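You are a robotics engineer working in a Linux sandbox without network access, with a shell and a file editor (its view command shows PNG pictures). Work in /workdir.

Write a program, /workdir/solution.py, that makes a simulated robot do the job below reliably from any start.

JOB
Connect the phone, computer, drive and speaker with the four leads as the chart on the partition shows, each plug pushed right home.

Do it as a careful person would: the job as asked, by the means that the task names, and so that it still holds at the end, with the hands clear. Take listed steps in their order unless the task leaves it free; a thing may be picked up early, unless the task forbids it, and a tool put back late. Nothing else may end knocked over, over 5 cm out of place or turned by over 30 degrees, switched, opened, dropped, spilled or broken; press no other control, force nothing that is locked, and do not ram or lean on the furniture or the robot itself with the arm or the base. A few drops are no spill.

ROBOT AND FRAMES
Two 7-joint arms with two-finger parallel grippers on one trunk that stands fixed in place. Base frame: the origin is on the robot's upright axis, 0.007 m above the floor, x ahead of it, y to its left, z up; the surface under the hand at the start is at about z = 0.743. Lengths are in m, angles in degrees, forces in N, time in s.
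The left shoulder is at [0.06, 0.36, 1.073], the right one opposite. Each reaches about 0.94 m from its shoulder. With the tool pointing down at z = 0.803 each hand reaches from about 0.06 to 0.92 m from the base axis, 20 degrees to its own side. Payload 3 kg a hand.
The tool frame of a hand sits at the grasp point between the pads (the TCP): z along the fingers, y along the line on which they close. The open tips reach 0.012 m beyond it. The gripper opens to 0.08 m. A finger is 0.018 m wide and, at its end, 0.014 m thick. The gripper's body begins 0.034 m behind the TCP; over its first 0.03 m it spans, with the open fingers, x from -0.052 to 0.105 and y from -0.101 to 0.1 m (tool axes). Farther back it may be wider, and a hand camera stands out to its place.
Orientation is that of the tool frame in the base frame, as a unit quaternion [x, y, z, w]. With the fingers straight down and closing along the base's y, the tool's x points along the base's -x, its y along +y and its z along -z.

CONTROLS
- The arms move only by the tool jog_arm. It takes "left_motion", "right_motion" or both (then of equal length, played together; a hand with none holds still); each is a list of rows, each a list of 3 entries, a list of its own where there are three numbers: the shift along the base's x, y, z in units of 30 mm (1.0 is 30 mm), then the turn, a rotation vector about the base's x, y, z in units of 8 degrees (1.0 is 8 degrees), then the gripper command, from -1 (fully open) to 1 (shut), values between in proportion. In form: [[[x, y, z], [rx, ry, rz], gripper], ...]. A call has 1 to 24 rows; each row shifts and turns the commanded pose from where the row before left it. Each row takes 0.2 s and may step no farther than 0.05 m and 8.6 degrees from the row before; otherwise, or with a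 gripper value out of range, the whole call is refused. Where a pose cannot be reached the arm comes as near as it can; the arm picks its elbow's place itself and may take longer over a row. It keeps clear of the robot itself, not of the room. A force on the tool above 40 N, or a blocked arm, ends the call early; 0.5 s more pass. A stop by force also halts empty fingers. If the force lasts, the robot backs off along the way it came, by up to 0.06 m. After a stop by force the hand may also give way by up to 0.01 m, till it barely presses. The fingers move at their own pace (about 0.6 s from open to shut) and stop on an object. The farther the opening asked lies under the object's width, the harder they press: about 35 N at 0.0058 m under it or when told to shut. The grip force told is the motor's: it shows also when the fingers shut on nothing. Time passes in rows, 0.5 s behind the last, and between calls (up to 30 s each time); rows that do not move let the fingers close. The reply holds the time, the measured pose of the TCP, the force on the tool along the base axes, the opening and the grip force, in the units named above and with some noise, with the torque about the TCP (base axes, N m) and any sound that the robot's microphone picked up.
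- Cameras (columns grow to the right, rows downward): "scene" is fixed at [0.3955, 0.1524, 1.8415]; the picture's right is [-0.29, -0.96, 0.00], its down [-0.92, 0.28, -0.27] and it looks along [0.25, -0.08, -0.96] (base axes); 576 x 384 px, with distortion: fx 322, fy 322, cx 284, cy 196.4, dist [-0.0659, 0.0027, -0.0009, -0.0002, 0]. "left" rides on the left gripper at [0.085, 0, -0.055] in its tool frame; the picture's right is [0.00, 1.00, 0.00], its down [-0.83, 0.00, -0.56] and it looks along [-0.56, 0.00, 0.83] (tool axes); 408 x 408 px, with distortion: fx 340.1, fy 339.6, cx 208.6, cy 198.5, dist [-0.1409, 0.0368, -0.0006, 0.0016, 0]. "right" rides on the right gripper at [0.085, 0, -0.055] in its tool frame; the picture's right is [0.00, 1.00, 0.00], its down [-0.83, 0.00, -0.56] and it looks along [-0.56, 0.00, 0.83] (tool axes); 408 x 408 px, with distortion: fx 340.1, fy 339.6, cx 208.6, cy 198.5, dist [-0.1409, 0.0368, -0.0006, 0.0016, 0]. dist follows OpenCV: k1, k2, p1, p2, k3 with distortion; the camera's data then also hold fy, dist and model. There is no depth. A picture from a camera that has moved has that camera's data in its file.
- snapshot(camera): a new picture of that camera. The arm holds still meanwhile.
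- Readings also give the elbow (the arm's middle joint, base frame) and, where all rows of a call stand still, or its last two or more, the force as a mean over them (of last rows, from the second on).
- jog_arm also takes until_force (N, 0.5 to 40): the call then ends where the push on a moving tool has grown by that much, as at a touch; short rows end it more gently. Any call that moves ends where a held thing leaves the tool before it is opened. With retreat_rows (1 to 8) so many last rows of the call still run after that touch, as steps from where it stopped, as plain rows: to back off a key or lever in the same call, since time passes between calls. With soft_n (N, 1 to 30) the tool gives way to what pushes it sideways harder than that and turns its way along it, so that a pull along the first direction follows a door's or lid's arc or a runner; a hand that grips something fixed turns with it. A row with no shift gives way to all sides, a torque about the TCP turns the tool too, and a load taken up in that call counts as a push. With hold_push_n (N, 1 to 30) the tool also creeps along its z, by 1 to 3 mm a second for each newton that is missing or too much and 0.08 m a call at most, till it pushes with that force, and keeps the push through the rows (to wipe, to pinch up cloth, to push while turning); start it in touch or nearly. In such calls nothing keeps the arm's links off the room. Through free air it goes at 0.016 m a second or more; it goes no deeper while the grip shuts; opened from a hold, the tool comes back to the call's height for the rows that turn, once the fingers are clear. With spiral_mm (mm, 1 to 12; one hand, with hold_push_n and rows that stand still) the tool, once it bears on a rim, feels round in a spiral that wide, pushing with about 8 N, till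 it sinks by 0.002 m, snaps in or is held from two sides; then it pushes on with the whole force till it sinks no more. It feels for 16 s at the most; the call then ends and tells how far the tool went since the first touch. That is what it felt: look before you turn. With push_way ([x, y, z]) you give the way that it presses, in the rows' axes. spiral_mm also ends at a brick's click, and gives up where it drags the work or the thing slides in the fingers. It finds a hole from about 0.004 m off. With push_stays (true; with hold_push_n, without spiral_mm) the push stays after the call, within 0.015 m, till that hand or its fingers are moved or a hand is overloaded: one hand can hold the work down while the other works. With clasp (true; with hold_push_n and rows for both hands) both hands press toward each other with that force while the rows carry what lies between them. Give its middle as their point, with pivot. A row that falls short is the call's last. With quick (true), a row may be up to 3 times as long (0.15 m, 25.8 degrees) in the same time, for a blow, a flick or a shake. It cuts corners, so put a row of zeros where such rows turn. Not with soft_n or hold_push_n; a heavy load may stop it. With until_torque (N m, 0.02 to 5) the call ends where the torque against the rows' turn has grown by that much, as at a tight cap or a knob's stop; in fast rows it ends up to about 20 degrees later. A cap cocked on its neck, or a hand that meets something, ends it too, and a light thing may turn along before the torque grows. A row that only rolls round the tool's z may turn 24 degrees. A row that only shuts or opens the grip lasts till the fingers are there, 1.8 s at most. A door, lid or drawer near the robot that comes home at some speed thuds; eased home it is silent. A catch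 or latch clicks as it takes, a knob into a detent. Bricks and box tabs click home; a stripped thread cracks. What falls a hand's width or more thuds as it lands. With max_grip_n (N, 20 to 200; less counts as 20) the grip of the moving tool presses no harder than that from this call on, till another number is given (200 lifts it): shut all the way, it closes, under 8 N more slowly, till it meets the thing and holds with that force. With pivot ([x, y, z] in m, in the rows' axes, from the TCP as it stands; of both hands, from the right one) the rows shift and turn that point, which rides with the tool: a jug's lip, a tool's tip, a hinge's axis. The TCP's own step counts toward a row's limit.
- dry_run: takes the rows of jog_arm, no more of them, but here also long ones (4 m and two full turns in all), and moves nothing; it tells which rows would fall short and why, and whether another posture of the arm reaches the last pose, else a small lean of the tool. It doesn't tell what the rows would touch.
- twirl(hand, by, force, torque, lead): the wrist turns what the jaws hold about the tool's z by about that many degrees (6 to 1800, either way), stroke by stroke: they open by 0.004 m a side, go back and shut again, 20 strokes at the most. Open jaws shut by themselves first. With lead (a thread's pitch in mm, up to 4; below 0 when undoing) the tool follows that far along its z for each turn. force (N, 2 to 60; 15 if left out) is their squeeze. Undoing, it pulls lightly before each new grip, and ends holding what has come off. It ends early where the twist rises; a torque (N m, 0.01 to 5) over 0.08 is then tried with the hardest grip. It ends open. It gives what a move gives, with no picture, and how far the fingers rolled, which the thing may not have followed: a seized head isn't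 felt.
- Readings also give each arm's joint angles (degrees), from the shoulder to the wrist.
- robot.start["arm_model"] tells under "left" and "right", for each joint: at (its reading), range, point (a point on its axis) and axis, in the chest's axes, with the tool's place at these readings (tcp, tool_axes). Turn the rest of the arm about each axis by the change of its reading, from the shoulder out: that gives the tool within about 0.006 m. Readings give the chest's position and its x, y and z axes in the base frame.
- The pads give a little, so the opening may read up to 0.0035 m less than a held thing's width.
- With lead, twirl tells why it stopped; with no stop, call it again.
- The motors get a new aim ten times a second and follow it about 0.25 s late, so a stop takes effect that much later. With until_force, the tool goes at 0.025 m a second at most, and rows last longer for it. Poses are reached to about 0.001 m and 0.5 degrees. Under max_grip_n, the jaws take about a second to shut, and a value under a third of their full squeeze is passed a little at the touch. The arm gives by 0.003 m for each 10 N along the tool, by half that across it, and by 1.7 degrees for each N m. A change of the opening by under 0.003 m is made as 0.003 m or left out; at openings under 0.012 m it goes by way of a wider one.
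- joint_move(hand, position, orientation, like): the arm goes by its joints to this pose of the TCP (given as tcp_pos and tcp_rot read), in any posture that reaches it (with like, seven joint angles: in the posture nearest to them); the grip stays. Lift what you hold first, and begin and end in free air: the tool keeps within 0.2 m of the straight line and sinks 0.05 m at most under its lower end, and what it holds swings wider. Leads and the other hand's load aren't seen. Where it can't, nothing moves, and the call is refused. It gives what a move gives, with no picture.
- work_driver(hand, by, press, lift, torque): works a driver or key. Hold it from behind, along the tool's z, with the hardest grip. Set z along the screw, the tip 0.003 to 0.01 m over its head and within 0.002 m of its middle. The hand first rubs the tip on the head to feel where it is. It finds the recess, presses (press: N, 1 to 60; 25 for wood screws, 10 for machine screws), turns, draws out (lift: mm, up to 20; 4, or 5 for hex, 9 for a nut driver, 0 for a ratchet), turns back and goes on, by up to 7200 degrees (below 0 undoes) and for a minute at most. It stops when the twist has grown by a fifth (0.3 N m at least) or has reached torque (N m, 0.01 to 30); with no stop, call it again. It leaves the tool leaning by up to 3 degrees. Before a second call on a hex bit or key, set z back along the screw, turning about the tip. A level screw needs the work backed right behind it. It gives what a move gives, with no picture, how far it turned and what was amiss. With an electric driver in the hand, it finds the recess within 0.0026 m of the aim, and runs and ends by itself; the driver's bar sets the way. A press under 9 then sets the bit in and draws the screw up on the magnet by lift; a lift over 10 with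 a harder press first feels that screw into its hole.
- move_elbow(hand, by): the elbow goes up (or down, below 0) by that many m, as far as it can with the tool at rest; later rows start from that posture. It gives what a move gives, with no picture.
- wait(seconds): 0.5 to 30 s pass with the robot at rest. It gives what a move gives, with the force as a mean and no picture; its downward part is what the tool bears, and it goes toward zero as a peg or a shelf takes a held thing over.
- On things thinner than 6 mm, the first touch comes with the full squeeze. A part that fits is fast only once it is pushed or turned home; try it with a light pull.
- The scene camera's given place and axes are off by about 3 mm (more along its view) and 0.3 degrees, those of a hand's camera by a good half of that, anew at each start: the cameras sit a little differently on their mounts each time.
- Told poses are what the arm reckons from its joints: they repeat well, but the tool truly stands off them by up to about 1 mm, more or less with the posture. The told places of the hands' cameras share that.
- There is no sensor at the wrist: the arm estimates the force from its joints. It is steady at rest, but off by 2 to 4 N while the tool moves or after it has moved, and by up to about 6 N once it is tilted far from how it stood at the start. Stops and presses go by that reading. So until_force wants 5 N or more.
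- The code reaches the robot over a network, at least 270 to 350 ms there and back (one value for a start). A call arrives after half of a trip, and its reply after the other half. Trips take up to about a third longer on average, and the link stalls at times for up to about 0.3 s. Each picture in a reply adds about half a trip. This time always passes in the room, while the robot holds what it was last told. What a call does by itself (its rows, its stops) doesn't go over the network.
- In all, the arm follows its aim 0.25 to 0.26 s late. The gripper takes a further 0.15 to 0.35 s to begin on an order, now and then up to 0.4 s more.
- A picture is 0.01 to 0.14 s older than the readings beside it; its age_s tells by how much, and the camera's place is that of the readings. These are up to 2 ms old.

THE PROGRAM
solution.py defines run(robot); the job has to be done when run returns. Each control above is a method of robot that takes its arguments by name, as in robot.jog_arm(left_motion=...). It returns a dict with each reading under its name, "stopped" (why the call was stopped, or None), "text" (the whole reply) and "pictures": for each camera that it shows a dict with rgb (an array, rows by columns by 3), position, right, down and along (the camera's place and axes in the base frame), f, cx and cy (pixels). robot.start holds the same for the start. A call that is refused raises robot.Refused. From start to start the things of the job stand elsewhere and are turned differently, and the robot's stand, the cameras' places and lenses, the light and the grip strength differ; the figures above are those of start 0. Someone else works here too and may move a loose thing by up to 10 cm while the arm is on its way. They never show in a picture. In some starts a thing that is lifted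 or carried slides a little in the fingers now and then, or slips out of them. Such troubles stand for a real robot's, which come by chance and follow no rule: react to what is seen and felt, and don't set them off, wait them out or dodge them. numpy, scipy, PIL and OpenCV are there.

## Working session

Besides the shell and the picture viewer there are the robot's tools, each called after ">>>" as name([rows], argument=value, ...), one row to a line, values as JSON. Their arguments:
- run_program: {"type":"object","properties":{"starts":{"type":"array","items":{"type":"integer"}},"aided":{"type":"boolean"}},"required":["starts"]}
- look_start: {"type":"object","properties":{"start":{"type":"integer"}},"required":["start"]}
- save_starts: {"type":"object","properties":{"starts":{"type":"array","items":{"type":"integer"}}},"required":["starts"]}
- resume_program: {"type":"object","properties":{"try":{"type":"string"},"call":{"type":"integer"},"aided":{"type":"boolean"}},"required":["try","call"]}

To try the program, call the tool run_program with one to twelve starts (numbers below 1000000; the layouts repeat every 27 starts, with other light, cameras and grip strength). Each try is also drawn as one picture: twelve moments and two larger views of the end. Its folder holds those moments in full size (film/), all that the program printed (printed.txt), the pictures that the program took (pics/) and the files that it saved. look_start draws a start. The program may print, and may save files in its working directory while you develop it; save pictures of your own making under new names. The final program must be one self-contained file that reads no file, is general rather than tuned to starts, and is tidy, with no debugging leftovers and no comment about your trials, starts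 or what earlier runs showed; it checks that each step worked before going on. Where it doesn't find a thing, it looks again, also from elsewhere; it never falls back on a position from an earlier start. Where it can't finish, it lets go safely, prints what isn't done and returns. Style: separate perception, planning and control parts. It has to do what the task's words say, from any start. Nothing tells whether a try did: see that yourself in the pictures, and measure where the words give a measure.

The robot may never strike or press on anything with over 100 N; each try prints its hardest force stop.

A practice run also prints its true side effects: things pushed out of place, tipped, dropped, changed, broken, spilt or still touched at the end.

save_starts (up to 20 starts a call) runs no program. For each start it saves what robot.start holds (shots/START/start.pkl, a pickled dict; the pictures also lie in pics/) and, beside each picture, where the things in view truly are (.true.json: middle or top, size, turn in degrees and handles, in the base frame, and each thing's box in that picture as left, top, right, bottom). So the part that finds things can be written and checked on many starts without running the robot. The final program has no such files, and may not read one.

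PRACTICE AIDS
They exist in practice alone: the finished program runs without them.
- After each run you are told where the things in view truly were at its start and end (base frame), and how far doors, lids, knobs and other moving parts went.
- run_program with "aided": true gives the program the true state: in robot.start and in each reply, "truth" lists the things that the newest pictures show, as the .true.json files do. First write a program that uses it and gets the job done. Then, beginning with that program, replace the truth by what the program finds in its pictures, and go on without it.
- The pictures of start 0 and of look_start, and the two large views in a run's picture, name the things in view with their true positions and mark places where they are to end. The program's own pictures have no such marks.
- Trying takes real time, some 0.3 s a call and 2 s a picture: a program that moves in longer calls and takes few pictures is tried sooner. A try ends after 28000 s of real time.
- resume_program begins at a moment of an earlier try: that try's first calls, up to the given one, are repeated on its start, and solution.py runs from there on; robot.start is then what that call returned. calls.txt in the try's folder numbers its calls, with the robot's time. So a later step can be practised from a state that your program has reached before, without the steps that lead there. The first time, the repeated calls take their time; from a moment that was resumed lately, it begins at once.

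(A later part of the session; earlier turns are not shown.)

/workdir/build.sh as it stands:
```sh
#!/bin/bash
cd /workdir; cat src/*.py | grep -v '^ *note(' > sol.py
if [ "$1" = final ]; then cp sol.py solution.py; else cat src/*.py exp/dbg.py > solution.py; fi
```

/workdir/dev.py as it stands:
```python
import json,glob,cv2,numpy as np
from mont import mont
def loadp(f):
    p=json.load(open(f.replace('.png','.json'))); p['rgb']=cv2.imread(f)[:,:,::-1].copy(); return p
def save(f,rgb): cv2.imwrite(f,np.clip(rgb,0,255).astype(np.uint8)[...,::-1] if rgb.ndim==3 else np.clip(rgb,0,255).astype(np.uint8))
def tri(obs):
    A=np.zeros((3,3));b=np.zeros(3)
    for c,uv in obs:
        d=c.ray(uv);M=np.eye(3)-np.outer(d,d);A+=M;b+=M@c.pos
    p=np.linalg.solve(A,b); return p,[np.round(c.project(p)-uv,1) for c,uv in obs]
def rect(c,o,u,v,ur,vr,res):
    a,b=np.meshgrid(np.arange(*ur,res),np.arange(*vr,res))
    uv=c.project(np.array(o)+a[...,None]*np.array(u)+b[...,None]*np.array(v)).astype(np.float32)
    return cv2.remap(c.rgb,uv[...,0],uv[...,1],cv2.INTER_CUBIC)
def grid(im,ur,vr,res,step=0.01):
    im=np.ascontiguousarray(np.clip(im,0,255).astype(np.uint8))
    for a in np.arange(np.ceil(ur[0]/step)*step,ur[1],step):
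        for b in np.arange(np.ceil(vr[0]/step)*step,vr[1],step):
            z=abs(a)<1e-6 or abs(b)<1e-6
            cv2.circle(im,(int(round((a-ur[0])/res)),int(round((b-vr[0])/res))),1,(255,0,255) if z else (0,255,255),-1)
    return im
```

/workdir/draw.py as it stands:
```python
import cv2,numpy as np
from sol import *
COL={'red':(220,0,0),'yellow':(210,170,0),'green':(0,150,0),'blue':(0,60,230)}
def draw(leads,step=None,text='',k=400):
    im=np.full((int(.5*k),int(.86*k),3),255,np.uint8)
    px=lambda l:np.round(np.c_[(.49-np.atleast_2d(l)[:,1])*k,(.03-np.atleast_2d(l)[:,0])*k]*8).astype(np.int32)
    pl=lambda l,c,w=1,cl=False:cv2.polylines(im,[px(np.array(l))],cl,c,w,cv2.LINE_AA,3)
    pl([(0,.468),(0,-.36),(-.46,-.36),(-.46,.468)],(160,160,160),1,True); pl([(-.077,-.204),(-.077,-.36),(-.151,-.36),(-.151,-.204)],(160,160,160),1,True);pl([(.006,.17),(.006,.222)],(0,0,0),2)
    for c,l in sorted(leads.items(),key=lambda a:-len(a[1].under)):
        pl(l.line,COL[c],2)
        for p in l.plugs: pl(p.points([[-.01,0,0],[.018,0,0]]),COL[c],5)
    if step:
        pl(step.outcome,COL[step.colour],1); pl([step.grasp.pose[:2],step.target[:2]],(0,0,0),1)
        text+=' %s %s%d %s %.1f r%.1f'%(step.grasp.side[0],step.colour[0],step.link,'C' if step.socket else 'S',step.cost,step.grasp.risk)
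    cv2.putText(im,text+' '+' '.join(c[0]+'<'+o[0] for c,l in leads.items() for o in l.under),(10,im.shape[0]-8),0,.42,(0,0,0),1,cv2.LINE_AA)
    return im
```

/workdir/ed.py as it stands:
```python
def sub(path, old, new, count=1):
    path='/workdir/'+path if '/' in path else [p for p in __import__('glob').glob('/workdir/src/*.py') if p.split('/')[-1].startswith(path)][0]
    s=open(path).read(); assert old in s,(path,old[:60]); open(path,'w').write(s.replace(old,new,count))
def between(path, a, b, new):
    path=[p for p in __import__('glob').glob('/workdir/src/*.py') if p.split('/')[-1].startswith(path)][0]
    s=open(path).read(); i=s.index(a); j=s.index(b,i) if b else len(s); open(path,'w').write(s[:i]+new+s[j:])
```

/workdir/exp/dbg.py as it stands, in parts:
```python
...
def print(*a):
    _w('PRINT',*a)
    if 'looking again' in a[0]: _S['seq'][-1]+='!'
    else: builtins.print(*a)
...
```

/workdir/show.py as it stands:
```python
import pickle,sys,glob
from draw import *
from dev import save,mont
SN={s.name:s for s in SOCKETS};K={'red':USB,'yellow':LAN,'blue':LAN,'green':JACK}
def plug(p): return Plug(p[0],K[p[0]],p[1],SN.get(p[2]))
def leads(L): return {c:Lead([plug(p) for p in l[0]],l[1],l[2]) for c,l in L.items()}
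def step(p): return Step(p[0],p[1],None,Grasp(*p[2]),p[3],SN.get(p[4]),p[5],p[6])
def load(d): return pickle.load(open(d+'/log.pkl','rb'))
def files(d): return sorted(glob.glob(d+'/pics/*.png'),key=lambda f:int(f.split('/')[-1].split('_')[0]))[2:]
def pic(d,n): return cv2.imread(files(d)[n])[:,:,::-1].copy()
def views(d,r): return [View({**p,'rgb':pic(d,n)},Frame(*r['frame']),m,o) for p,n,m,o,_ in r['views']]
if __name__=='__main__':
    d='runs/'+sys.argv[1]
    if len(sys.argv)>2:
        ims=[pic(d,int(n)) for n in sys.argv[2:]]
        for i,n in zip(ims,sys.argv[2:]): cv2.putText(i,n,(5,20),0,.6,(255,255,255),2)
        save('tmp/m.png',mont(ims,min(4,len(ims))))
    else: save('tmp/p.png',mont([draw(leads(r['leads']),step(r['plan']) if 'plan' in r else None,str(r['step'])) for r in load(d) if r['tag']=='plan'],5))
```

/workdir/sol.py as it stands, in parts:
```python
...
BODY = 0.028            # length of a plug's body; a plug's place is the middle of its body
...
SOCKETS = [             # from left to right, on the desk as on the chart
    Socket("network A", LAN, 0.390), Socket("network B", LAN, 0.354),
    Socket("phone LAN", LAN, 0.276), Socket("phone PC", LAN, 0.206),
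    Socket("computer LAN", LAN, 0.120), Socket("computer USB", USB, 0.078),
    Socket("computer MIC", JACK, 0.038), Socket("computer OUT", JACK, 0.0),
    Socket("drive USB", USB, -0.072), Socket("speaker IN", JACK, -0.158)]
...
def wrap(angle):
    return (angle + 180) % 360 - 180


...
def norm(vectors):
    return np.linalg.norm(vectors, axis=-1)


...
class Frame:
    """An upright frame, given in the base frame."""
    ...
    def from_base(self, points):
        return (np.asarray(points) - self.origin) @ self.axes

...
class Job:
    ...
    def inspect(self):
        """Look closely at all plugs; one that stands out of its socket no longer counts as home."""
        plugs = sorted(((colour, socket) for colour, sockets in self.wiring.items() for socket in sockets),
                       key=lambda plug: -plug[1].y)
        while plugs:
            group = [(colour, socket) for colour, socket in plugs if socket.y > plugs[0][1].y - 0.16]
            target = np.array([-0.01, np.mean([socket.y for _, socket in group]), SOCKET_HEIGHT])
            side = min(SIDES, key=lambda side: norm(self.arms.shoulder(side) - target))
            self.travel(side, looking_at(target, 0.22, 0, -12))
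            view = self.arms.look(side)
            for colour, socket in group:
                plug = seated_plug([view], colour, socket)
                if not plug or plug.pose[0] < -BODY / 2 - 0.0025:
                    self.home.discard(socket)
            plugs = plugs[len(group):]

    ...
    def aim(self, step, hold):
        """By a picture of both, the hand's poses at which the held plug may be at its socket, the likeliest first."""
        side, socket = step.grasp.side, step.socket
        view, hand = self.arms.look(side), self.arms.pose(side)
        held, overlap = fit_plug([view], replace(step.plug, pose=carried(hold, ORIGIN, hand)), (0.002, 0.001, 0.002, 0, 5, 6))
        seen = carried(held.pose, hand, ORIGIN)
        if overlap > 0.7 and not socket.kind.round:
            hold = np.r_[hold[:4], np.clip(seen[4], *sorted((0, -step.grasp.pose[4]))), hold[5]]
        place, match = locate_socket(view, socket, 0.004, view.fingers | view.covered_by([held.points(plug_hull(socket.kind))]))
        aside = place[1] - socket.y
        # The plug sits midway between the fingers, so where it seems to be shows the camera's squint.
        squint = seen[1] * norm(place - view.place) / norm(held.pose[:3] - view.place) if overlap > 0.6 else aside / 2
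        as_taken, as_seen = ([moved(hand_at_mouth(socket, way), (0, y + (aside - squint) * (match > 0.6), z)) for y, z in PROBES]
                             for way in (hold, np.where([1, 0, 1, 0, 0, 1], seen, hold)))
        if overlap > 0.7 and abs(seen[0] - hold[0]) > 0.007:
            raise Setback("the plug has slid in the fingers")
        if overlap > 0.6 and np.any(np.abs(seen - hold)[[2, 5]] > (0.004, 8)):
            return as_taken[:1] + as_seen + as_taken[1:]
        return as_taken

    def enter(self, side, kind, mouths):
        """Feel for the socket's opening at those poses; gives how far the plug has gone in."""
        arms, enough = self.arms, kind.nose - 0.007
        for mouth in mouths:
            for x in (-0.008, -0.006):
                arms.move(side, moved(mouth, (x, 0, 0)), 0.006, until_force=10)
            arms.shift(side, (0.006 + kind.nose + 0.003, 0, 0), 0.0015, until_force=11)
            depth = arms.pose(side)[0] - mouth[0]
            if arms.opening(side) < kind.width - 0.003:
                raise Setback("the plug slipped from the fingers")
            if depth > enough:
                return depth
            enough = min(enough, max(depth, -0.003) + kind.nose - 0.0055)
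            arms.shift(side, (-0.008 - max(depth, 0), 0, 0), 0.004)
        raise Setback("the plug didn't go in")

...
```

```bash
cd /workdir && grep inspect runs/027_start154/log.txt | grep OUT; cat > t_depth.py <<'E'
import pickle,glob,sys
from sol import *
np.set_printoptions(suppress=True,precision=1,linewidth=200)
D={};I={}
for d in sorted(sum((glob.glob(f'runs/{r}_start*') for r in sys.argv[1:]),[])):
    L=pickle.load(open(d+'/log.pkl','rb')); S={}
    for r in L:
        if r['tag']=='hold': S[r['step']]=[r['plug'][0],[]]
        if r['tag']=='probe': S[r['step']][1].append(round(r['depth']*1e3,1))
        if r['tag']=='inspect':
            F=Frame(*r['frame']); y=[s.y for s in SOCKETS if s.name==r['name']][0]; T=[F.from_base(t['centre']) for t in r['views'][0][4] or [] if 'plug' in t['name']]; T=[t[0] for t in T if abs(t[1]-y)<.01]
            I.setdefault(r['name'],[]).append((np.nan if isinstance(r['out'],str) else r['out']*1e3,T[0]*1e3 if T else np.nan))
    for c,p in S.values(): D.setdefault({'yellow':'blue'}.get(c,c),[]).append(p)
for c,P in D.items(): print(c,len(P),'single',np.percentile([p[0] for p in P if len(p)==1],(0,5,50,95,100)),*[np.array(p) for p in P if len(p)>1])
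for n,v in I.items(): print(n,np.sort(np.array(v)[:,0])[[0,1,2,len(v)//2,-1]],'true',np.sort(np.array(v)[:,1])[[0,1,len(v)//2,-1]])
E
./build.sh; python3 t_depth.py 019 027
```

```text
  inspect [69] {'name': 'computer OUT', 'out': -3.0}
  inspect [87] {'name': 'computer OUT', 'out': -1.9}
red 21 single [2.3 2.6 3.9 5.5 5.7] [1.  4.4] [0.2 4.9] [ 1.8  1.7 -1.4  2.3] [1.  4.4] [ 1.7 -0.8 -1.4  3. ] [ 1.6  1.8 -1.4  2.3] [-0.9 -1.5 -0.7  2. ]
blue 41 single [ 6.7  7.1  8.5 10.6 13.7] [ 0.2  0.2  0.2 13.3]
green 28 single [ 7.7  8.   9.2 13.8 14.3] [ 0.7 10.9] [0.7 1.9 0.8 1.  0.8 4.1 0.7 3.7 1.1] [3.4 5.5 3.2 3.4 3.3 6.  3.4 6.  3.6] [ 6.1  5.9 -1.   0.2 -0.9  3.8 -0.9 -0.9 -0.8] [ 5.8  4.5 -1.3  6.  -1.5  3.7 -1.   3.7 -0.8] [0.1 7.3]
network B [-0.5 -0.1  0.   0.   0. ] true [-13.4 -12.8 -11.9 -10.6]
phone LAN [-0.5 -0.4 -0.4 -0.1  0. ] true [-13.4 -13.  -12.  -10.6]
phone PC [-0.4 -0.4 -0.3  0.   0. ] true [-13.1 -13.1 -12.8 -11.3]
computer LAN [-0.9 -0.9 -0.3 -0.1  0. ] true [-13.2 -12.9 -12.7 -12.2]
computer USB [-1.6 -1.3 -0.9 -0.6  0. ] true [-15.1 -15.1 -14.5 -13.7]
computer OUT [-3.  -1.9 -1.1 -0.1  0. ] true [-13.4 -13.  -12.7 -11.7]
drive USB [-1.6 -1.1 -0.8 -0.5 -0.2] true [-15.9 -15.2 -15.2 -14.5]
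speaker IN [-1.9 -1.2 -1.1 -0.3  0. ] true [-13.7 -13.6 -12.2 -11. ]
```

```bash
cd /workdir && python3 - <<'E'
from ed import *
sub('f','arms, enough = self.arms, kind.nose - 0.007','arms, enough = self.arms, min(kind.nose - 0.007, 0.0047)')
sub('f','enough = min(enough, max(depth, -0.003) + kind.nose - 0.0055)','enough = min(enough, max(depth, -0.003) + 0.38 * kind.nose)')
sub('f','np.where([1, 0, 1, 0, 0, 1], seen, hold)','np.where([0, 0, 1, 0, 0, 1], seen, hold)')
sub('f','-BODY / 2 - 0.0025','-BODY / 2 - 0.004')
E
./build.sh; python3 -c "import solution"; rm -rf src_028; cp -r src src_028; python3 -c "
for l in (13,14,17,19,20,21,22,23,24,26,10,18): print(l+27*7,end=',')"
```

```text
202,203,206,208,209,210,211,212,213,215,199,207,
```

>>> run_program(starts=[202,203,206,208,209,210,211,212,213,215,199,207], aided=true)

```text
start 202: the program ran to its end; ended at 790 s after 351 calls; force stops 1, the hardest at 40 N; side effects: none; picture: runs/028_start202/film.png
truly, at the start (base frame, m): yellow lead middle [0.566, 0.146, 0.764]; yellow plug middle [0.64, 0.323, 0.764], turned -28.0 degrees; yellow plug middle [0.483, -0.026, 0.764], turned 147.0 degrees; green lead middle [0.549, 0.06, 0.761]; green plug middle [0.478, 0.237, 0.763], turned 15.0 degrees; green plug middle [0.607, -0.121, 0.763], turned -172.0 degrees; blue lead middle [0.589, 0.227, 0.762]; blue plug middle [0.571, 0.399, 0.766], turned 39.0 degrees; blue plug middle [0.614, 0.059, 0.765], turned -133.0 degrees; red lead middle [0.652, 0.055, 0.761]; red plug middle [0.658, 0.241, 0.763], turned -2.0 degrees; red plug middle [0.654, -0.121, 0.763], turned -178.0 degrees; ink cartridge middle [0.577, -0.232, 0.794], turned -89.0 degrees; ink cartridge middle [0.575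, -0.271, 0.794], turned 91.0 degrees; ink cartridge middle [0.579, -0.309, 0.794], turned -89.0 degrees; ink cartridge middle [0.576, -0.348, 0.794], turned 91.0 degrees
truly, at the end (base frame, m): yellow lead middle [0.563, 0.304, 0.772]; yellow plug middle [0.666, 0.347, 0.785], turned -90.0 degrees; yellow plug middle [0.668, 0.269, 0.785], turned -89.0 degrees; green lead middle [0.577, -0.084, 0.772]; green plug middle [0.673, -0.007, 0.785], turned -89.0 degrees; green plug middle [0.677, -0.166, 0.785], turned -89.0 degrees; blue lead middle [0.576, 0.164, 0.773]; blue plug middle [0.67, 0.199, 0.786], turned -89.0 degrees; blue plug middle [0.671, 0.113, 0.785], turned -88.0 degrees; red lead middle [0.579, -0.015, 0.774]; red plug middle [0.67, 0.071, 0.786], turned -89.0 degrees; red plug middle [0.673, -0.079, 0.785], turned -89.0 degrees; printer cover middle [0.745, -0.577, 0.982], turned to 120.0 degrees (shut 0.0, open 125.0)
truly, parts that move: printer cover turns from 0 (shut) to 125 (open) degrees: 120 at the start, 120 to 120 on the way, 120 at the end
G y y~ b B r~ G R R B Y Y real 780 cpu 66 elbow 0.41

start 203: the program ran to its end; ended at 2035 s after 887 calls; force stops 0; side effects: none; picture: runs/028_start203/film.png
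truly, at the start (base frame, m): yellow lead middle [0.47, 0.214, 0.758]; yellow plug middle [0.526, 0.386, 0.761], turned -34.0 degrees; yellow plug middle [0.533, 0.068, 0.761], turned -111.0 degrees; green lead middle [0.623, 0.082, 0.758]; green plug middle [0.575, 0.262, 0.76], turned -4.0 degrees; green plug middle [0.626, -0.1, 0.76], turned 162.0 degrees; blue lead middle [0.639, 0.239, 0.76]; blue plug middle [0.64, 0.412, 0.761], turned 13.0 degrees; blue plug middle [0.692, 0.081, 0.762], turned -143.0 degrees; red lead middle [0.661, 0.071, 0.76]; red plug middle [0.627, 0.256, 0.76], turned -2.0 degrees; red plug middle [0.717, -0.107, 0.76], turned -154.0 degrees; ink cartridge middle [0.634, -0.203, 0.788], turned -88.0 degrees; ink cartridge middle [0.632, -0.239, 0.788], turned 92.0 degrees; ink cartridge middle [0.636, -0.274, 0.788], turned -88.0 degrees; cartridge holder middle [0.634, -0.256, 0.764], turned -88.0 degrees
truly, at the end (base frame, m): yellow lead middle [0.452, 0.083, 0.763]; yellow plug middle [0.477, 0.271, 0.763], turned -99.0 degrees; yellow plug middle [0.477, -0.103, 0.763], turned -71.0 degrees; green lead middle [0.63, -0.055, 0.769]; green plug middle [0.727, 0.028, 0.782], turned -87.0 degrees; green plug middle [0.732, -0.131, 0.782], turned -88.0 degrees; blue lead middle [0.635, 0.198, 0.77]; blue plug middle [0.718, 0.234, 0.783], turned -88.0 degrees; blue plug middle [0.721, 0.148, 0.782], turned -87.0 degrees; red lead middle [0.632, 0.017, 0.77]; red plug middle [0.72, 0.108, 0.782], turned -92.0 degrees; red plug middle [0.726, -0.044, 0.783], turned -87.0 degrees
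Not done: the yellow lead isn't home in network B
Not done: the yellow lead isn't home in phone LAN
r~ g b~ r b~ R y~ r y~ g~ B G R G B Y! Y! y Y! Y! y Y! Y! y Y! Y! y Y! Y! y Y! Y! y Y! Y! y Y! Y! y Y! real 1617 cpu 189 elbow 0.40

start 206: the program ran to its end; ended at 1078 s after 484 calls; force stops 0; side effects: none; picture: runs/028_start206/film.png
truly, at the start (base frame, m): yellow lead middle [0.554, 0.066, 0.759]; yellow plug middle [0.609, 0.247, 0.762], turned -6.0 degrees; yellow plug middle [0.476, -0.109, 0.762], turned 168.0 degrees; green lead middle [0.65, 0.023, 0.759]; green plug middle [0.693, 0.211, 0.761], turned -9.0 degrees; green plug middle [0.613, -0.166, 0.761], turned 161.0 degrees; blue lead middle [0.764, 0.14, 0.76]; blue plug middle [0.702, 0.317, 0.762], turned 31.0 degrees; blue plug middle [0.757, -0.047, 0.762], turned 163.0 degrees; red lead middle [0.697, -0.02, 0.758]; red plug middle [0.736, 0.165, 0.761], turned -3.0 degrees; red plug middle [0.651, -0.203, 0.761], turned 170.0 degrees; ink cartridge middle [0.667, -0.287, 0.787], turned -91.0 degrees; ink cartridge middle [0.663, -0.321, 0.787], turned 89.0 degrees; ink cartridge middle [0.665, -0.355, 0.787], turned -91.0 degrees; cartridge holder middle [0.664, -0.338, 0.764], turned -91.0 degrees
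truly, at the end (base frame, m): yellow lead middle [0.677, 0.255, 0.769]; yellow plug middle [0.782, 0.295, 0.783], turned -92.0 degrees; yellow plug middle [0.78, 0.216, 0.783], turned -90.0 degrees; green lead middle [0.674, -0.131, 0.77]; green plug middle [0.774, -0.059, 0.783], turned -91.0 degrees; green plug middle [0.77, -0.218, 0.783], turned -92.0 degrees; blue lead middle [0.714, 0.059, 0.776]; blue plug middle [0.779, 0.146, 0.783], turned 89.0 degrees; blue plug middle [0.776, 0.061, 0.783], turned 89.0 degrees; red lead middle [0.674, -0.059, 0.769]; red plug middle [0.772, 0.019, 0.783], turned -92.0 degrees; red plug middle [0.77, -0.131, 0.783], turned -91.0 degrees
g~ r~ b~ R b~ g R G b b G Y Y b~ b b~ B B real 1001 cpu 92 elbow 0.41

start 208: the program ran to its end; ended at 1076 s after 457 calls; force stops 0; side effects: none; picture: runs/028_start208/film.png
truly, at the start (base frame, m): yellow lead middle [0.518, 0.082, 0.756]; yellow plug middle [0.528, -0.107, 0.759], turned -177.0 degrees; green lead middle [0.642, 0.143, 0.758]; green plug middle [0.638, 0.328, 0.758], turned -8.0 degrees; green plug middle [0.6, -0.021, 0.758], turned 128.0 degrees; blue lead middle [0.634, 0.152, 0.757]; blue plug middle [0.596, 0.336, 0.759], turned -3.0 degrees; blue plug middle [0.684, -0.033, 0.759], turned -178.0 degrees; red lead middle [0.658, 0.073, 0.755]; red plug middle [0.682, 0.262, 0.758], turned -7.0 degrees; red plug middle [0.633, -0.116, 0.758], turned 173.0 degrees; ink cartridge middle [0.627, -0.212, 0.787], turned -88.0 degrees; ink cartridge middle [0.625, -0.25, 0.787], turned 92.0 degrees; ink cartridge middle [0.629, -0.287, 0.787], turned -88.0 degrees; ink cartridge middle [0.627, -0.325, 0.787], turned 92.0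 degrees; cartridge holder middle [0.627, -0.269, 0.762], turned -88.0 degrees
truly, at the end (base frame, m): yellow lead middle [0.607, 0.332, 0.765]; yellow plug middle [0.709, 0.369, 0.779], turned -88.0 degrees; yellow plug middle [0.712, 0.291, 0.779], turned -88.0 degrees; green lead middle [0.635, -0.085, 0.768]; green plug middle [0.721, 0.015, 0.78], turned -87.0 degrees; green plug middle [0.726, -0.143, 0.78], turned -88.0 degrees; blue lead middle [0.614, 0.173, 0.767]; blue plug middle [0.714, 0.222, 0.78], turned -89.0 degrees; blue plug middle [0.717, 0.136, 0.78], turned -88.0 degrees; red lead middle [0.622, 0.01, 0.766]; red plug middle [0.715, 0.093, 0.78], turned -88.0 degrees; red plug middle [0.721, -0.056, 0.78], turned -88.0 degrees
truly, parts that move: printer cover turns from 0 (shut) to 125 (open) degrees: 123.7 at the start, 123.7 to 123.7 on the way, 123.7 at the end
y y y y b Y g~ R! r R! R R Y B g~ B G G real 957 cpu 98 elbow 0.40

start 209: the program ran to its end; ended at 829 s after 358 calls; force stops 0; side effects: none; picture: runs/028_start209/film.png
truly, at the start (base frame, m): yellow lead middle [0.568, 0.18, 0.746]; yellow plug middle [0.505, 0.338, 0.748], turned 55.0 degrees; yellow plug middle [0.529, -0.002, 0.747], turned 158.0 degrees; green lead middle [0.601, 0.157, 0.744]; green plug middle [0.65, 0.339, 0.746], turned -27.0 degrees; green plug middle [0.596, -0.03, 0.746], turned -166.0 degrees; blue lead middle [0.581, 0.181, 0.744]; blue plug middle [0.585, 0.372, 0.747], turned -6.0 degrees; blue plug middle [0.633, 0.014, 0.748], turned -116.0 degrees; red lead middle [0.711, 0.086, 0.745]; red plug middle [0.657, 0.259, 0.746], turned 33.0 degrees; red plug middle [0.674, -0.091, 0.746],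 turned 145.0 degrees; ink cartridge middle [0.639, -0.204, 0.774], turned -87.0 degrees; ink cartridge middle [0.638, -0.24, 0.774], turned 93.0 degrees; ink cartridge middle [0.643, -0.276, 0.774], turned -87.0 degrees; cartridge holder middle [0.64, -0.258, 0.75], turned -87.0 degrees
truly, at the end (base frame, m): yellow lead middle [0.605, 0.338, 0.755]; yellow plug middle [0.707, 0.382, 0.768], turned -87.0 degrees; yellow plug middle [0.711, 0.303, 0.768], turned -87.0 degrees; green lead middle [0.634, -0.05, 0.756]; green plug middle [0.728, 0.028, 0.768], turned -87.0 degrees; green plug middle [0.735, -0.131, 0.768], turned -86.0 degrees; blue lead middle [0.615, 0.192, 0.755]; blue plug middle [0.716, 0.234, 0.768], turned -87.0 degrees; blue plug middle [0.72, 0.147, 0.768], turned -86.0 degrees; red lead middle [0.628, 0.022, 0.754]; red plug middle [0.721, 0.106, 0.768], turned -87.0 degrees; red plug middle [0.728, -0.044, 0.768], turned -87.0 degrees
r~ y g r B B g~ R R G G Y Y real 825 cpu 76 elbow 0.40

start 210: the program ran to its end; ended at 799 s after 353 calls; force stops 0; side effects: none; picture: runs/028_start210/film.png
truly, at the start (base frame, m): yellow lead middle [0.651, 0.218, 0.757]; yellow plug middle [0.695, 0.404, 0.759], turned -11.0 degrees; yellow plug middle [0.587, 0.048, 0.76], turned 174.0 degrees; green lead middle [0.635, 0.037, 0.757]; green plug middle [0.591, 0.207, 0.758], turned 52.0 degrees; green plug middle [0.618, -0.152, 0.758], turned 168.0 degrees; blue lead middle [0.66, 0.166, 0.757]; blue plug middle [0.62, 0.353, 0.759], turned 18.0 degrees; blue plug middle [0.66, -0.024, 0.759], turned 170.0 degrees; red lead middle [0.72, 0.067, 0.756]; red plug middle [0.705, 0.25, 0.758], turned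 -13.0 degrees; red plug middle [0.68, -0.112, 0.758], turned 149.0 degrees; ink cartridge middle [0.643, -0.234, 0.789], turned -91.0 degrees; ink cartridge middle [0.639, -0.273, 0.789], turned 89.0 degrees; ink cartridge middle [0.641, -0.312, 0.789], turned -91.0 degrees; cartridge holder middle [0.64, -0.293, 0.763], turned -91.0 degrees
truly, at the end (base frame, m): yellow lead middle [0.654, 0.313, 0.767]; yellow plug middle [0.756, 0.34, 0.78], turned -92.0 degrees; yellow plug middle [0.754, 0.262, 0.781], turned -92.0 degrees; green lead middle [0.653, -0.077, 0.766]; green plug middle [0.747, -0.014, 0.78], turned -91.0 degrees; green plug middle [0.744, -0.173, 0.78], turned -91.0 degrees; blue lead middle [0.651, 0.153, 0.767]; blue plug middle [0.753, 0.192, 0.78], turned -91.0 degrees; blue plug middle [0.751, 0.106, 0.78], turned -91.0 degrees; red lead middle [0.652, -0.028, 0.767]; red plug middle [0.747, 0.064, 0.78], turned -91.0 degrees; red plug middle [0.745, -0.086, 0.78], turned -91.0 degrees
g~ G r~ B y G B R Y r~ Y R real 814 cpu 63 elbow 0.40

start 211: the program ran to its end; ended at 1019 s after 424 calls; force stops 0; side effects: none; picture: runs/028_start211/film.png
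truly, at the start (base frame, m): yellow lead middle [0.522, 0.163, 0.759]; yellow plug middle [0.483, 0.351, 0.761], turned 15.0 degrees; yellow plug middle [0.524, -0.028, 0.762], turned 172.0 degrees; green lead middle [0.539, 0.046, 0.758]; green plug middle [0.48, 0.229, 0.76], turned 25.0 degrees; green plug middle [0.572, -0.144, 0.76], turned -171.0 degrees; blue lead middle [0.688, 0.112, 0.758]; blue plug middle [0.663, 0.295, 0.761], turned 28.0 degrees; blue plug middle [0.663, -0.072, 0.761], turned -168.0 degrees; red lead middle [0.646, 0.05, 0.758]; red plug middle [0.644, 0.23, 0.76], turned 17.0 degrees; red plug middle [0.593, -0.126, 0.76], turned 155.0 degrees; ink cartridge middle [0.631, -0.228, 0.786], turned -87.0 degrees; ink cartridge middle [0.63, -0.262, 0.786], turned 93.0 degrees; ink cartridge middle [0.634, -0.295, 0.786], turned -87.0 degrees
truly, at the end (base frame, m): yellow lead middle [0.602, 0.318, 0.769]; yellow plug middle [0.704, 0.361, 0.782], turned -88.0 degrees; yellow plug middle [0.708, 0.283, 0.782], turned -87.0 degrees; green lead middle [0.627, -0.072, 0.77]; green plug middle [0.721, 0.007, 0.782], turned -87.0 degrees; green plug middle [0.729, -0.152, 0.782], turned -87.0 degrees; blue lead middle [0.617, 0.189, 0.769]; blue plug middle [0.711, 0.213, 0.782], turned -88.0 degrees; blue plug middle [0.716, 0.127, 0.782], turned -87.0 degrees; red lead middle [0.622, 0.001, 0.769]; red plug middle [0.716, 0.085, 0.782], turned -87.0 degrees; red plug middle [0.722, -0.065, 0.782], turned -88.0 degrees
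g~ y~ r~ b B r y g Y R Y b~ R b~ B G G real 954 cpu 89 elbow 0.40

start 212: the program ran to its end; ended at 887 s after 387 calls; force stops 0; side effects: none; picture: runs/028_start212/film.png
truly, at the start (base frame, m): yellow lead middle [0.53, 0.108, 0.757]; yellow plug middle [0.575, 0.294, 0.76], turned -26.0 degrees; yellow plug middle [0.501, -0.078, 0.76], turned -167.0 degrees; green lead middle [0.553, 0.0, 0.757]; green plug middle [0.599, 0.187, 0.759], turned -14.0 degrees; green plug middle [0.507, -0.188, 0.759], turned 166.0 degrees; blue lead middle [0.672, 0.071, 0.758]; blue plug middle [0.68, 0.26, 0.76], turned 8.0 degrees; blue plug middle [0.678, -0.111, 0.76], turned -165.0 degrees; red lead middle [0.647, -0.032, 0.758]; red plug middle [0.725, 0.135, 0.759], turned 1.0 degrees; red plug middle [0.599, -0.212, 0.759], turned 175.0 degrees; ink cartridge middle [0.602, -0.303, 0.785], turned -96.0 degrees; ink cartridge middle [0.596, -0.336, 0.785], turned 84.0 degrees; ink cartridge middle [0.595, -0.369, 0.785], turned -96.0 degrees; cartridge holder middle [0.595, -0.352, 0.762], turned -96.0 degrees
truly, at the end (base frame, m): yellow lead middle [0.652, 0.244, 0.767]; yellow plug middle [0.758, 0.27, 0.781], turned -97.0 degrees; yellow plug middle [0.751, 0.192, 0.781], turned -95.0 degrees; green lead middle [0.619, -0.148, 0.767]; green plug middle [0.724, -0.083, 0.781], turned -96.0 degrees; green plug middle [0.71, -0.241, 0.781], turned -96.0 degrees; blue lead middle [0.643, 0.091, 0.77]; blue plug middle [0.745, 0.122, 0.781], turned -95.0 degrees; blue plug middle [0.736, 0.037, 0.781], turned -95.0 degrees; red lead middle [0.634, -0.078, 0.77]; red plug middle [0.73, -0.005, 0.78], turned -95.0 degrees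; red plug middle [0.715, -0.154, 0.781], turned -95.0 degrees
r~ g r~ r~ b B G G B Y Y R R real 866 cpu 69 elbow 0.39

start 213: the program ran to its end; ended at 771 s after 327 calls; force stops 1, the hardest at 40 N; side effects: none; picture: runs/028_start213/film.png
truly, at the start (base frame, m): yellow lead middle [0.478, 0.2, 0.761]; yellow plug middle [0.443, 0.388, 0.764], turned 9.0 degrees; yellow plug middle [0.477, 0.009, 0.764], turned 176.0 degrees; green lead middle [0.568, 0.068, 0.761]; green plug middle [0.557, 0.258, 0.763], turned 5.0 degrees; green plug middle [0.52, -0.109, 0.763], turned 145.0 degrees; blue lead middle [0.592, 0.236, 0.761]; blue plug middle [0.65, 0.411, 0.764], turned -37.0 degrees; blue plug middle [0.596, 0.045, 0.764], turned -177.0 degrees; red lead middle [0.7, 0.135, 0.761]; red plug middle [0.686, 0.324, 0.763], turned 4.0 degrees; red plug middle [0.662, -0.044, 0.763], turned 137.0 degrees; ink cartridge middle [0.589, -0.202, 0.791], turned -93.0 degrees; ink cartridge middle [0.584, -0.237, 0.791], turned 87.0 degrees; ink cartridge middle [0.585, -0.274, 0.791], turned -93.0 degrees; ink cartridge middle [0.58, -0.31, 0.791], turned 87.0 degrees
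truly, at the end (base frame, m): yellow lead middle [0.612, 0.339, 0.772]; yellow plug middle [0.718, 0.374, 0.785], turned -93.0 degrees; yellow plug middle [0.714, 0.296, 0.785], turned -93.0 degrees; green lead middle [0.598, -0.053, 0.773]; green plug middle [0.7, 0.02, 0.785], turned -93.0 degrees; green plug middle [0.693, -0.139, 0.785], turned -93.0 degrees; blue lead middle [0.607, 0.189, 0.772]; blue plug middle [0.71, 0.226, 0.785], turned -94.0 degrees; blue plug middle [0.706, 0.14, 0.785], turned -93.0 degrees; red lead middle [0.603, 0.019, 0.771]; red plug middle [0.702, 0.098, 0.785], turned -93.0 degrees; red plug middle [0.695, -0.051, 0.785], turned -93.0 degrees; printer cover middle [0.721, -0.553, 0.97], turned to 114.6 degrees (shut 0.0, open 125.0)
truly, parts that move: printer cover turns from 0 (shut) to 125 (open) degrees: 114.6 at the start, 114.6 to 114.6 on the way, 114.6 at the end
g r B b R B g R Y Y G G real 778 cpu 71 elbow 0.36

start 215: the program ran to its end; ended at 866 s after 379 calls; force stops 0; side effects: none; picture: runs/028_start215/film.png
truly, at the start (base frame, m): yellow lead middle [0.454, 0.066, 0.75]; yellow plug middle [0.452, 0.258, 0.753], turned 2.0 degrees; yellow plug middle [0.448, -0.125, 0.753], turned 174.0 degrees; green lead middle [0.479, 0.127, 0.751]; green plug middle [0.524, 0.3, 0.752], turned -36.0 degrees; green plug middle [0.526, -0.054, 0.752], turned -155.0 degrees; blue lead middle [0.56, 0.163, 0.75]; blue plug middle [0.629, 0.323, 0.753], turned -49.0 degrees; blue plug middle [0.621, 0.004, 0.753], turned -130.0 degrees; red lead middle [0.66, -0.048, 0.749]; red plug middle [0.637, 0.142, 0.752], turned 7.0 degrees; red plug middle [0.683, -0.237, 0.752], turned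 -173.0 degrees; ink cartridge middle [0.598, -0.231, 0.779], turned -87.0 degrees; ink cartridge middle [0.597, -0.267, 0.779], turned 93.0 degrees; ink cartridge middle [0.602, -0.302, 0.779], turned -87.0 degrees; cartridge holder middle [0.6, -0.285, 0.755], turned -87.0 degrees
truly, at the end (base frame, m): yellow lead middle [0.564, 0.311, 0.761]; yellow plug middle [0.666, 0.355, 0.774], turned -87.0 degrees; yellow plug middle [0.671, 0.278, 0.774], turned -87.0 degrees; green lead middle [0.593, -0.077, 0.761]; green plug middle [0.686, 0.002, 0.774], turned -87.0 degrees; green plug middle [0.696, -0.157, 0.774], turned -87.0 degrees; blue lead middle [0.575, 0.158, 0.761]; blue plug middle [0.675, 0.208, 0.774], turned -87.0 degrees; blue plug middle [0.679, 0.122, 0.774], turned -87.0 degrees; red lead middle [0.591, -0.014, 0.761]; red plug middle [0.68, 0.079, 0.774], turned -86.0 degrees; red plug middle [0.688, -0.071, 0.773], turned -85.0 degrees
B y r R B r~ r~ g R g~ G G Y Y real 838 cpu 71 elbow 0.40

start 199: the program ran to its end; ended at 954 s after 410 calls; force stops 0; side effects: none; picture: runs/028_start199/film.png
truly, at the start (base frame, m): yellow lead middle [0.611, 0.09, 0.755]; yellow plug middle [0.599, 0.272, 0.758], turned 21.0 degrees; yellow plug middle [0.647, -0.096, 0.757], turned -165.0 degrees; green lead middle [0.492, 0.014, 0.754]; green plug middle [0.502, 0.202, 0.756], turned -29.0 degrees; green plug middle [0.51, -0.178, 0.756], turned -173.0 degrees; blue lead middle [0.585, -0.03, 0.755]; blue plug middle [0.611, 0.16, 0.757], turned -3.0 degrees; blue plug middle [0.531, -0.213, 0.757], turned 150.0 degrees; red lead middle [0.639, -0.014, 0.753]; red plug middle [0.654, 0.176, 0.756],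 turned -5.0 degrees; red plug middle [0.624, -0.204, 0.756], turned 175.0 degrees; ink cartridge middle [0.551, -0.309, 0.783], turned -96.0 degrees; ink cartridge middle [0.545, -0.343, 0.783], turned 84.0 degrees; ink cartridge middle [0.545, -0.378, 0.783], turned -96.0 degrees; cartridge holder middle [0.545, -0.361, 0.759], turned -96.0 degrees
truly, at the end (base frame, m): yellow lead middle [0.605, 0.242, 0.764]; yellow plug middle [0.708, 0.261, 0.778], turned -96.0 degrees; yellow plug middle [0.7, 0.184, 0.778], turned -96.0 degrees; green lead middle [0.567, -0.161, 0.765]; green plug middle [0.674, -0.091, 0.778], turned -96.0 degrees; green plug middle [0.658, -0.249, 0.778], turned -95.0 degrees; blue lead middle [0.591, 0.081, 0.765]; blue plug middle [0.693, 0.114, 0.778], turned -97.0 degrees; blue plug middle [0.685, 0.029, 0.778], turned -96.0 degrees; red lead middle [0.576, -0.08, 0.763]; red plug middle [0.679, -0.013, 0.777], turned -96.0 degrees; red plug middle [0.665, -0.162, 0.778], turned -95.0 degrees; printer cover middle [0.674, -0.665, 0.949], turned to 123.0 degrees (shut 0.0, open 125.0)
truly, parts that move: printer cover turns from 0 (shut) to 125 (open) degrees: 123 at the start, 123 to 123 on the way, 123 at the end
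b~ y~ r R R y~! g y~ b~ G y G Y Y B B real 922 cpu 83 elbow 0.39

start 207: the program ran to its end; ended at 770 s after 344 calls; force stops 0; side effects: none; picture: runs/028_start207/film.png
truly, at the start (base frame, m): yellow lead middle [0.511, 0.054, 0.763]; yellow plug middle [0.572, 0.228, 0.766], turned -39.0 degrees; yellow plug middle [0.504, -0.135, 0.766], turned 171.0 degrees; green lead middle [0.644, -0.052, 0.763]; green plug middle [0.568, 0.12, 0.765], turned 4.0 degrees; green plug middle [0.697, -0.23, 0.765], turned -174.0 degrees; blue lead middle [0.646, 0.19, 0.763]; blue plug middle [0.653, 0.382, 0.766], turned -2.0 degrees; blue plug middle [0.639, -0.003, 0.766], turned 178.0 degrees; red lead middle [0.687, 0.032, 0.764]; red plug middle [0.677, 0.214, 0.765], turned 11.0 degrees; red plug middle [0.613, -0.132, 0.765], turned 136.0 degrees; ink cartridge middle [0.629, -0.227, 0.792], turned -90.0 degrees; ink cartridge middle [0.626, -0.263, 0.792], turned 90.0 degrees; ink cartridge middle [0.629, -0.298, 0.792], turned -90.0 degrees; cartridge holder middle [0.628, -0.28, 0.769], turned -90.0 degrees
truly, at the end (base frame, m): yellow lead middle [0.622, 0.316, 0.774]; yellow plug middle [0.726, 0.356, 0.787], turned -90.0 degrees; yellow plug middle [0.726, 0.278, 0.787], turned -90.0 degrees; green lead middle [0.629, -0.079, 0.774]; green plug middle [0.728, 0.001, 0.787], turned -90.0 degrees; green plug middle [0.729, -0.158, 0.787], turned -89.0 degrees; blue lead middle [0.626, 0.146, 0.773]; blue plug middle [0.727, 0.207, 0.787], turned -89.0 degrees; blue plug middle [0.727, 0.121, 0.787], turned -89.0 degrees; red lead middle [0.63, -0.002, 0.774]; red plug middle [0.725, 0.08, 0.788], turned -90.0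 degrees; red plug middle [0.727, -0.07, 0.787], turned -89.0 degrees
truly, parts that move: printer cover turns from 0 (shut) to 125 (open) degrees: 120 at the start, 120 to 120 on the way, 120 at the end; end desk cable flap turns from 0 (shut) to 95 (open) degrees: -0 at the start, -0 to -0 on the way, -0 at the end
R g b r y~ G R G B B Y Y real 776 cpu 71 elbow 0.44
```

```bash
cd /workdir && awk '/^#15/{p=1} /^#18/{p=0} p' runs/028_start203/log.txt | sed "s/'//g" | cut -c1-190; echo; grep -B3 -A1 PRINT runs/028_start208/log.txt runs/028_start199/log.txt -h | sed "s/'//g" | cut -c1-170; grep -h risen runs/028_*/log.txt | grep -v "'True', 'snag': 'None'" | cut -c1-150
```

```text
#15 t=888 [79, 80] left yellow15 -> network B grasp [-190.  372.   13.   55.    0.   10.] risk 0.00 cost 2.12
  tuck  {was: [-12.2   8.1   6.8 138.6   8.6  38.7  45. ], ask: [  4.6   8.2  -9.7 138.5  12.3  39.1  42.3], now: [3.4, 8.1, -8.6, 138.5, 12.0, 39.0, 42.5], gain: left 2.8 0.2}
  located [81, 82] [-187.   376.7    6.    55.1    0.    -0. ] ERR [ 2.4  0.5 -1.5] 90.3 tilt 84
  down [0.1 0.2 0.3] True J [ 14.  26. -17. 143. -10.   7.  67.] elbow 0.32
PRINT yellow lead: the plug lies on its side; looking again
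  at [-188.5  374.4   13.8   55.5    0.3   10.1] [-0.  -0.3 -0.6] 0.0117 None [14.5, 26.1, -17.0, 142.7, -10.1, 7.1, 67.3]
  risen [83] {free: True, snag: None} [ 1.1  0.6 -0.3] {snap} False
#16 t=932 [84, 85] left yellow15 -> network B grasp [-191.  373.   13.   55.    0.   10.] risk 0.80 cost 2.92
  located [86, 87] [-187.6  377.4    6.    55.2    0.    -0. ] ERR [ 1.8  0.9 -1.5] 90.4 tilt 84
  down [-0.2 -0.3 -0.1] True J [ 22.  27. -21. 143.   7.   6.  54.] elbow 0.30
PRINT yellow lead: the plug lies on its side; looking again
  at [-189.4  374.5   13.3   54.9    0.    10.1] [-1.1 -2.2  0.8] 0.0117 None [22.0, 27.2, -21.2, 143.1, 6.8, 6.4, 53.7]
  risen [88] {free: True, snag: None} [-1.4 -1.1  1.3] {snap} False
#17 t=973 [89, 90] left yellow0 -> [-314.   64.   12.  -95.    0.    0.] grasp [-349.   44.   12.  -95.    0.    0.] risk 0.00 cost 3.02
  located [91, 92] [-348.    41.4    6.   -95.1    0.    -0. ] ERR [ 0.8  0.3 -1.5] -89.9 tilt 87
  down [ 0.1 -0.9  0.2] True J [ 57.  23. -11. 144.  18.  14. -64.] elbow 0.19
  risen [93] {free: True, snag: None} [-1.  -0.2  0.3] {snap} False

#7 t=401 [39, 40] left red15 -> drive USB grasp [-105. -124.   17.  -99.    7.   10.] risk 0.13 cost 9.27
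  located [41, 42] [-104.3 -128.     5.   -99.1    0.    -0. ] ERR [-0.3  0.6 -0. ] -0.1 tilt 90
  down [ 0.3 -0.2 -0. ] True J [ 14.  60.  30.  84. -34.  34. -43.] elbow 0.24
PRINT red lead: the hand met something or lost its hold; looking again
  at [-105.  -124.6   44.1  -99.4    7.     9.8] [-0.4 -0.1 -0.1] 0.0 stopped in row 3 (left hand): the held thing left the tool; the commanded pose is now the measured o
--
#9 t=521 [51, 52] left red15 -> drive USB grasp [-102.  -90.   17.  -84.    7.   10.] risk 0.13 cost 8.40
  located [53, 54] [-100.5  -92.5    5.   -84.4    0.    -0. ] ERR [ 0.2  0.1 -0. ] 0.6 tilt 90
  down [ 0.6 -0.  -0. ] True J [ 13.  56.  27.  90. -36.  31. -26.] elbow 0.25
PRINT red lead: the hand met something or lost its hold; looking again
  at [-90.6 -85.   51.5 -64.    6.3   9.8] [-0.6 -0.3 -0.1] 0.0 stopped in row 7 (left hand): the held thing left the tool; the commanded pose is now the measured one [17
--
  risen [28] {free: True, snag: None} [-0.5 -2.8 -1.2] {snap} False
#5 t=292 [29, 30] right yellow4 -> [-100.  124.   12.  -43.    0.    0.] grasp [-170.   84.   12.  -43.    0.    0.] risk 0.30 cost 9.55
  down [1.2 0.9 2.9] True J [ 19.  38.  18. 116. -23.  30. 101.] elbow -0.20
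PRINT yellow lead: the fingers didnt get a proper hold; looking again
  at [-172.9   79.9   15.   -42.6   -0.3   -0.4] [0.9 1.4 1.1] 0.0 None [18.7, 38.2, 18.3, 116.0, -22.6, 29.5, 101.3]
  risen [25] {'free': 'True', 'snag': '117.73314033333328'} [ 0.  -0.8  1.8] {'snap'} False
  risen [43] {'free': 'True', 'snag': '-96.60647368020409'} [0.1 0.1 1. ] {'snap'} False
  risen [44] {'free': 'True', 'snag': '-82.51660207514503'} [ 0.9 -0.5 -0.2] {'snap'} False
  risen [17] {'free': 'True', 'snag': '-99.7651624072489'} [ 0.  -1.1 -1.8]  False
  risen [18] {'free': 'True', 'snag': '-101.38817720431376'} [ 0.   0.5 -1.5]  False
  risen [7] {'free': 'True', 'snag': '-72.74051205153623'} [0.3 1.  0.7]  False
  risen [8] {'free': 'True', 'snag': '-76.5727328831829'} [-0.1  1.9  0.8]  False
```

```bash
cd /workdir && cat > t_roll.py <<'E'
import pickle,glob,sys
from sol import *
n=0
for d in sorted(sum((glob.glob(f'runs/{r}_start*') for r in sys.argv[1:]),[])):
    L=pickle.load(open(d+'/log.pkl','rb')); prev=None; T=[]
    for r in L:
        if r['tag']=='survey': T=sum((v[4] or [] for v in r['views']),[])
        if r['tag']=='plan' and 'plan' in r:
            F=Frame(*r['frame']); st={}
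            for c,(P,line,_) in r['leads'].items():
                if c=='green': continue
                o=[]
                for p in P:
                    C=[t for t in T if t['name']==c+' plug' and norm(F.from_base(t['centre'])[:2]-p[1][:2])<.02]
                    if C: o.append(int(round(wrap(p[1][3]-C[0]['yaw']-90+F.yaw)/90))%4)
                st[c]=sorted(o)
            if prev:
                c,link,g,tg,so,*_=prev[0]['plan']; n+=c!='green'
                for k in st:
                    if k in prev[1] and len(st[k])==len(prev[1][k]) and st[k]!=prev[1][k]: print(d[5:],prev[0]['step'],c,link,so,k,prev[1][k],st[k],'move',((tg-g[1])[[0,1,3]]*[1e3,1e3,1]).round(),'grasp',g[1][3:].round())
            prev=(r,st)
print(n)
E
python3 t_roll.py 013 019 027 028; python3 show.py 028_start203 79 80 81 82 91 92
```

```text
019_start148 0 yellow 2 None yellow [0, 0] [2, 2] move [-182.  105.   75.] grasp [46.  0.  0.]
028_start203 8 yellow 2 None yellow [0, 0] [1, 3] move [-69.  40.   0.] grasp [91.  0.  0.]
028_start206 5 green 15 None blue [0, 0] [1, 3] move [  7. -29.  75.] grasp [-74.   0.   0.]
028_start206 9 blue 0 None blue [1, 3] [0, 1] move [ 76.  39. -35.] grasp [98.  0.  0.]
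028_start206 11 yellow 15 network B blue [0, 1] [1, 3] move [126.  57. -81.] grasp [81.  0. 10.]
417
```

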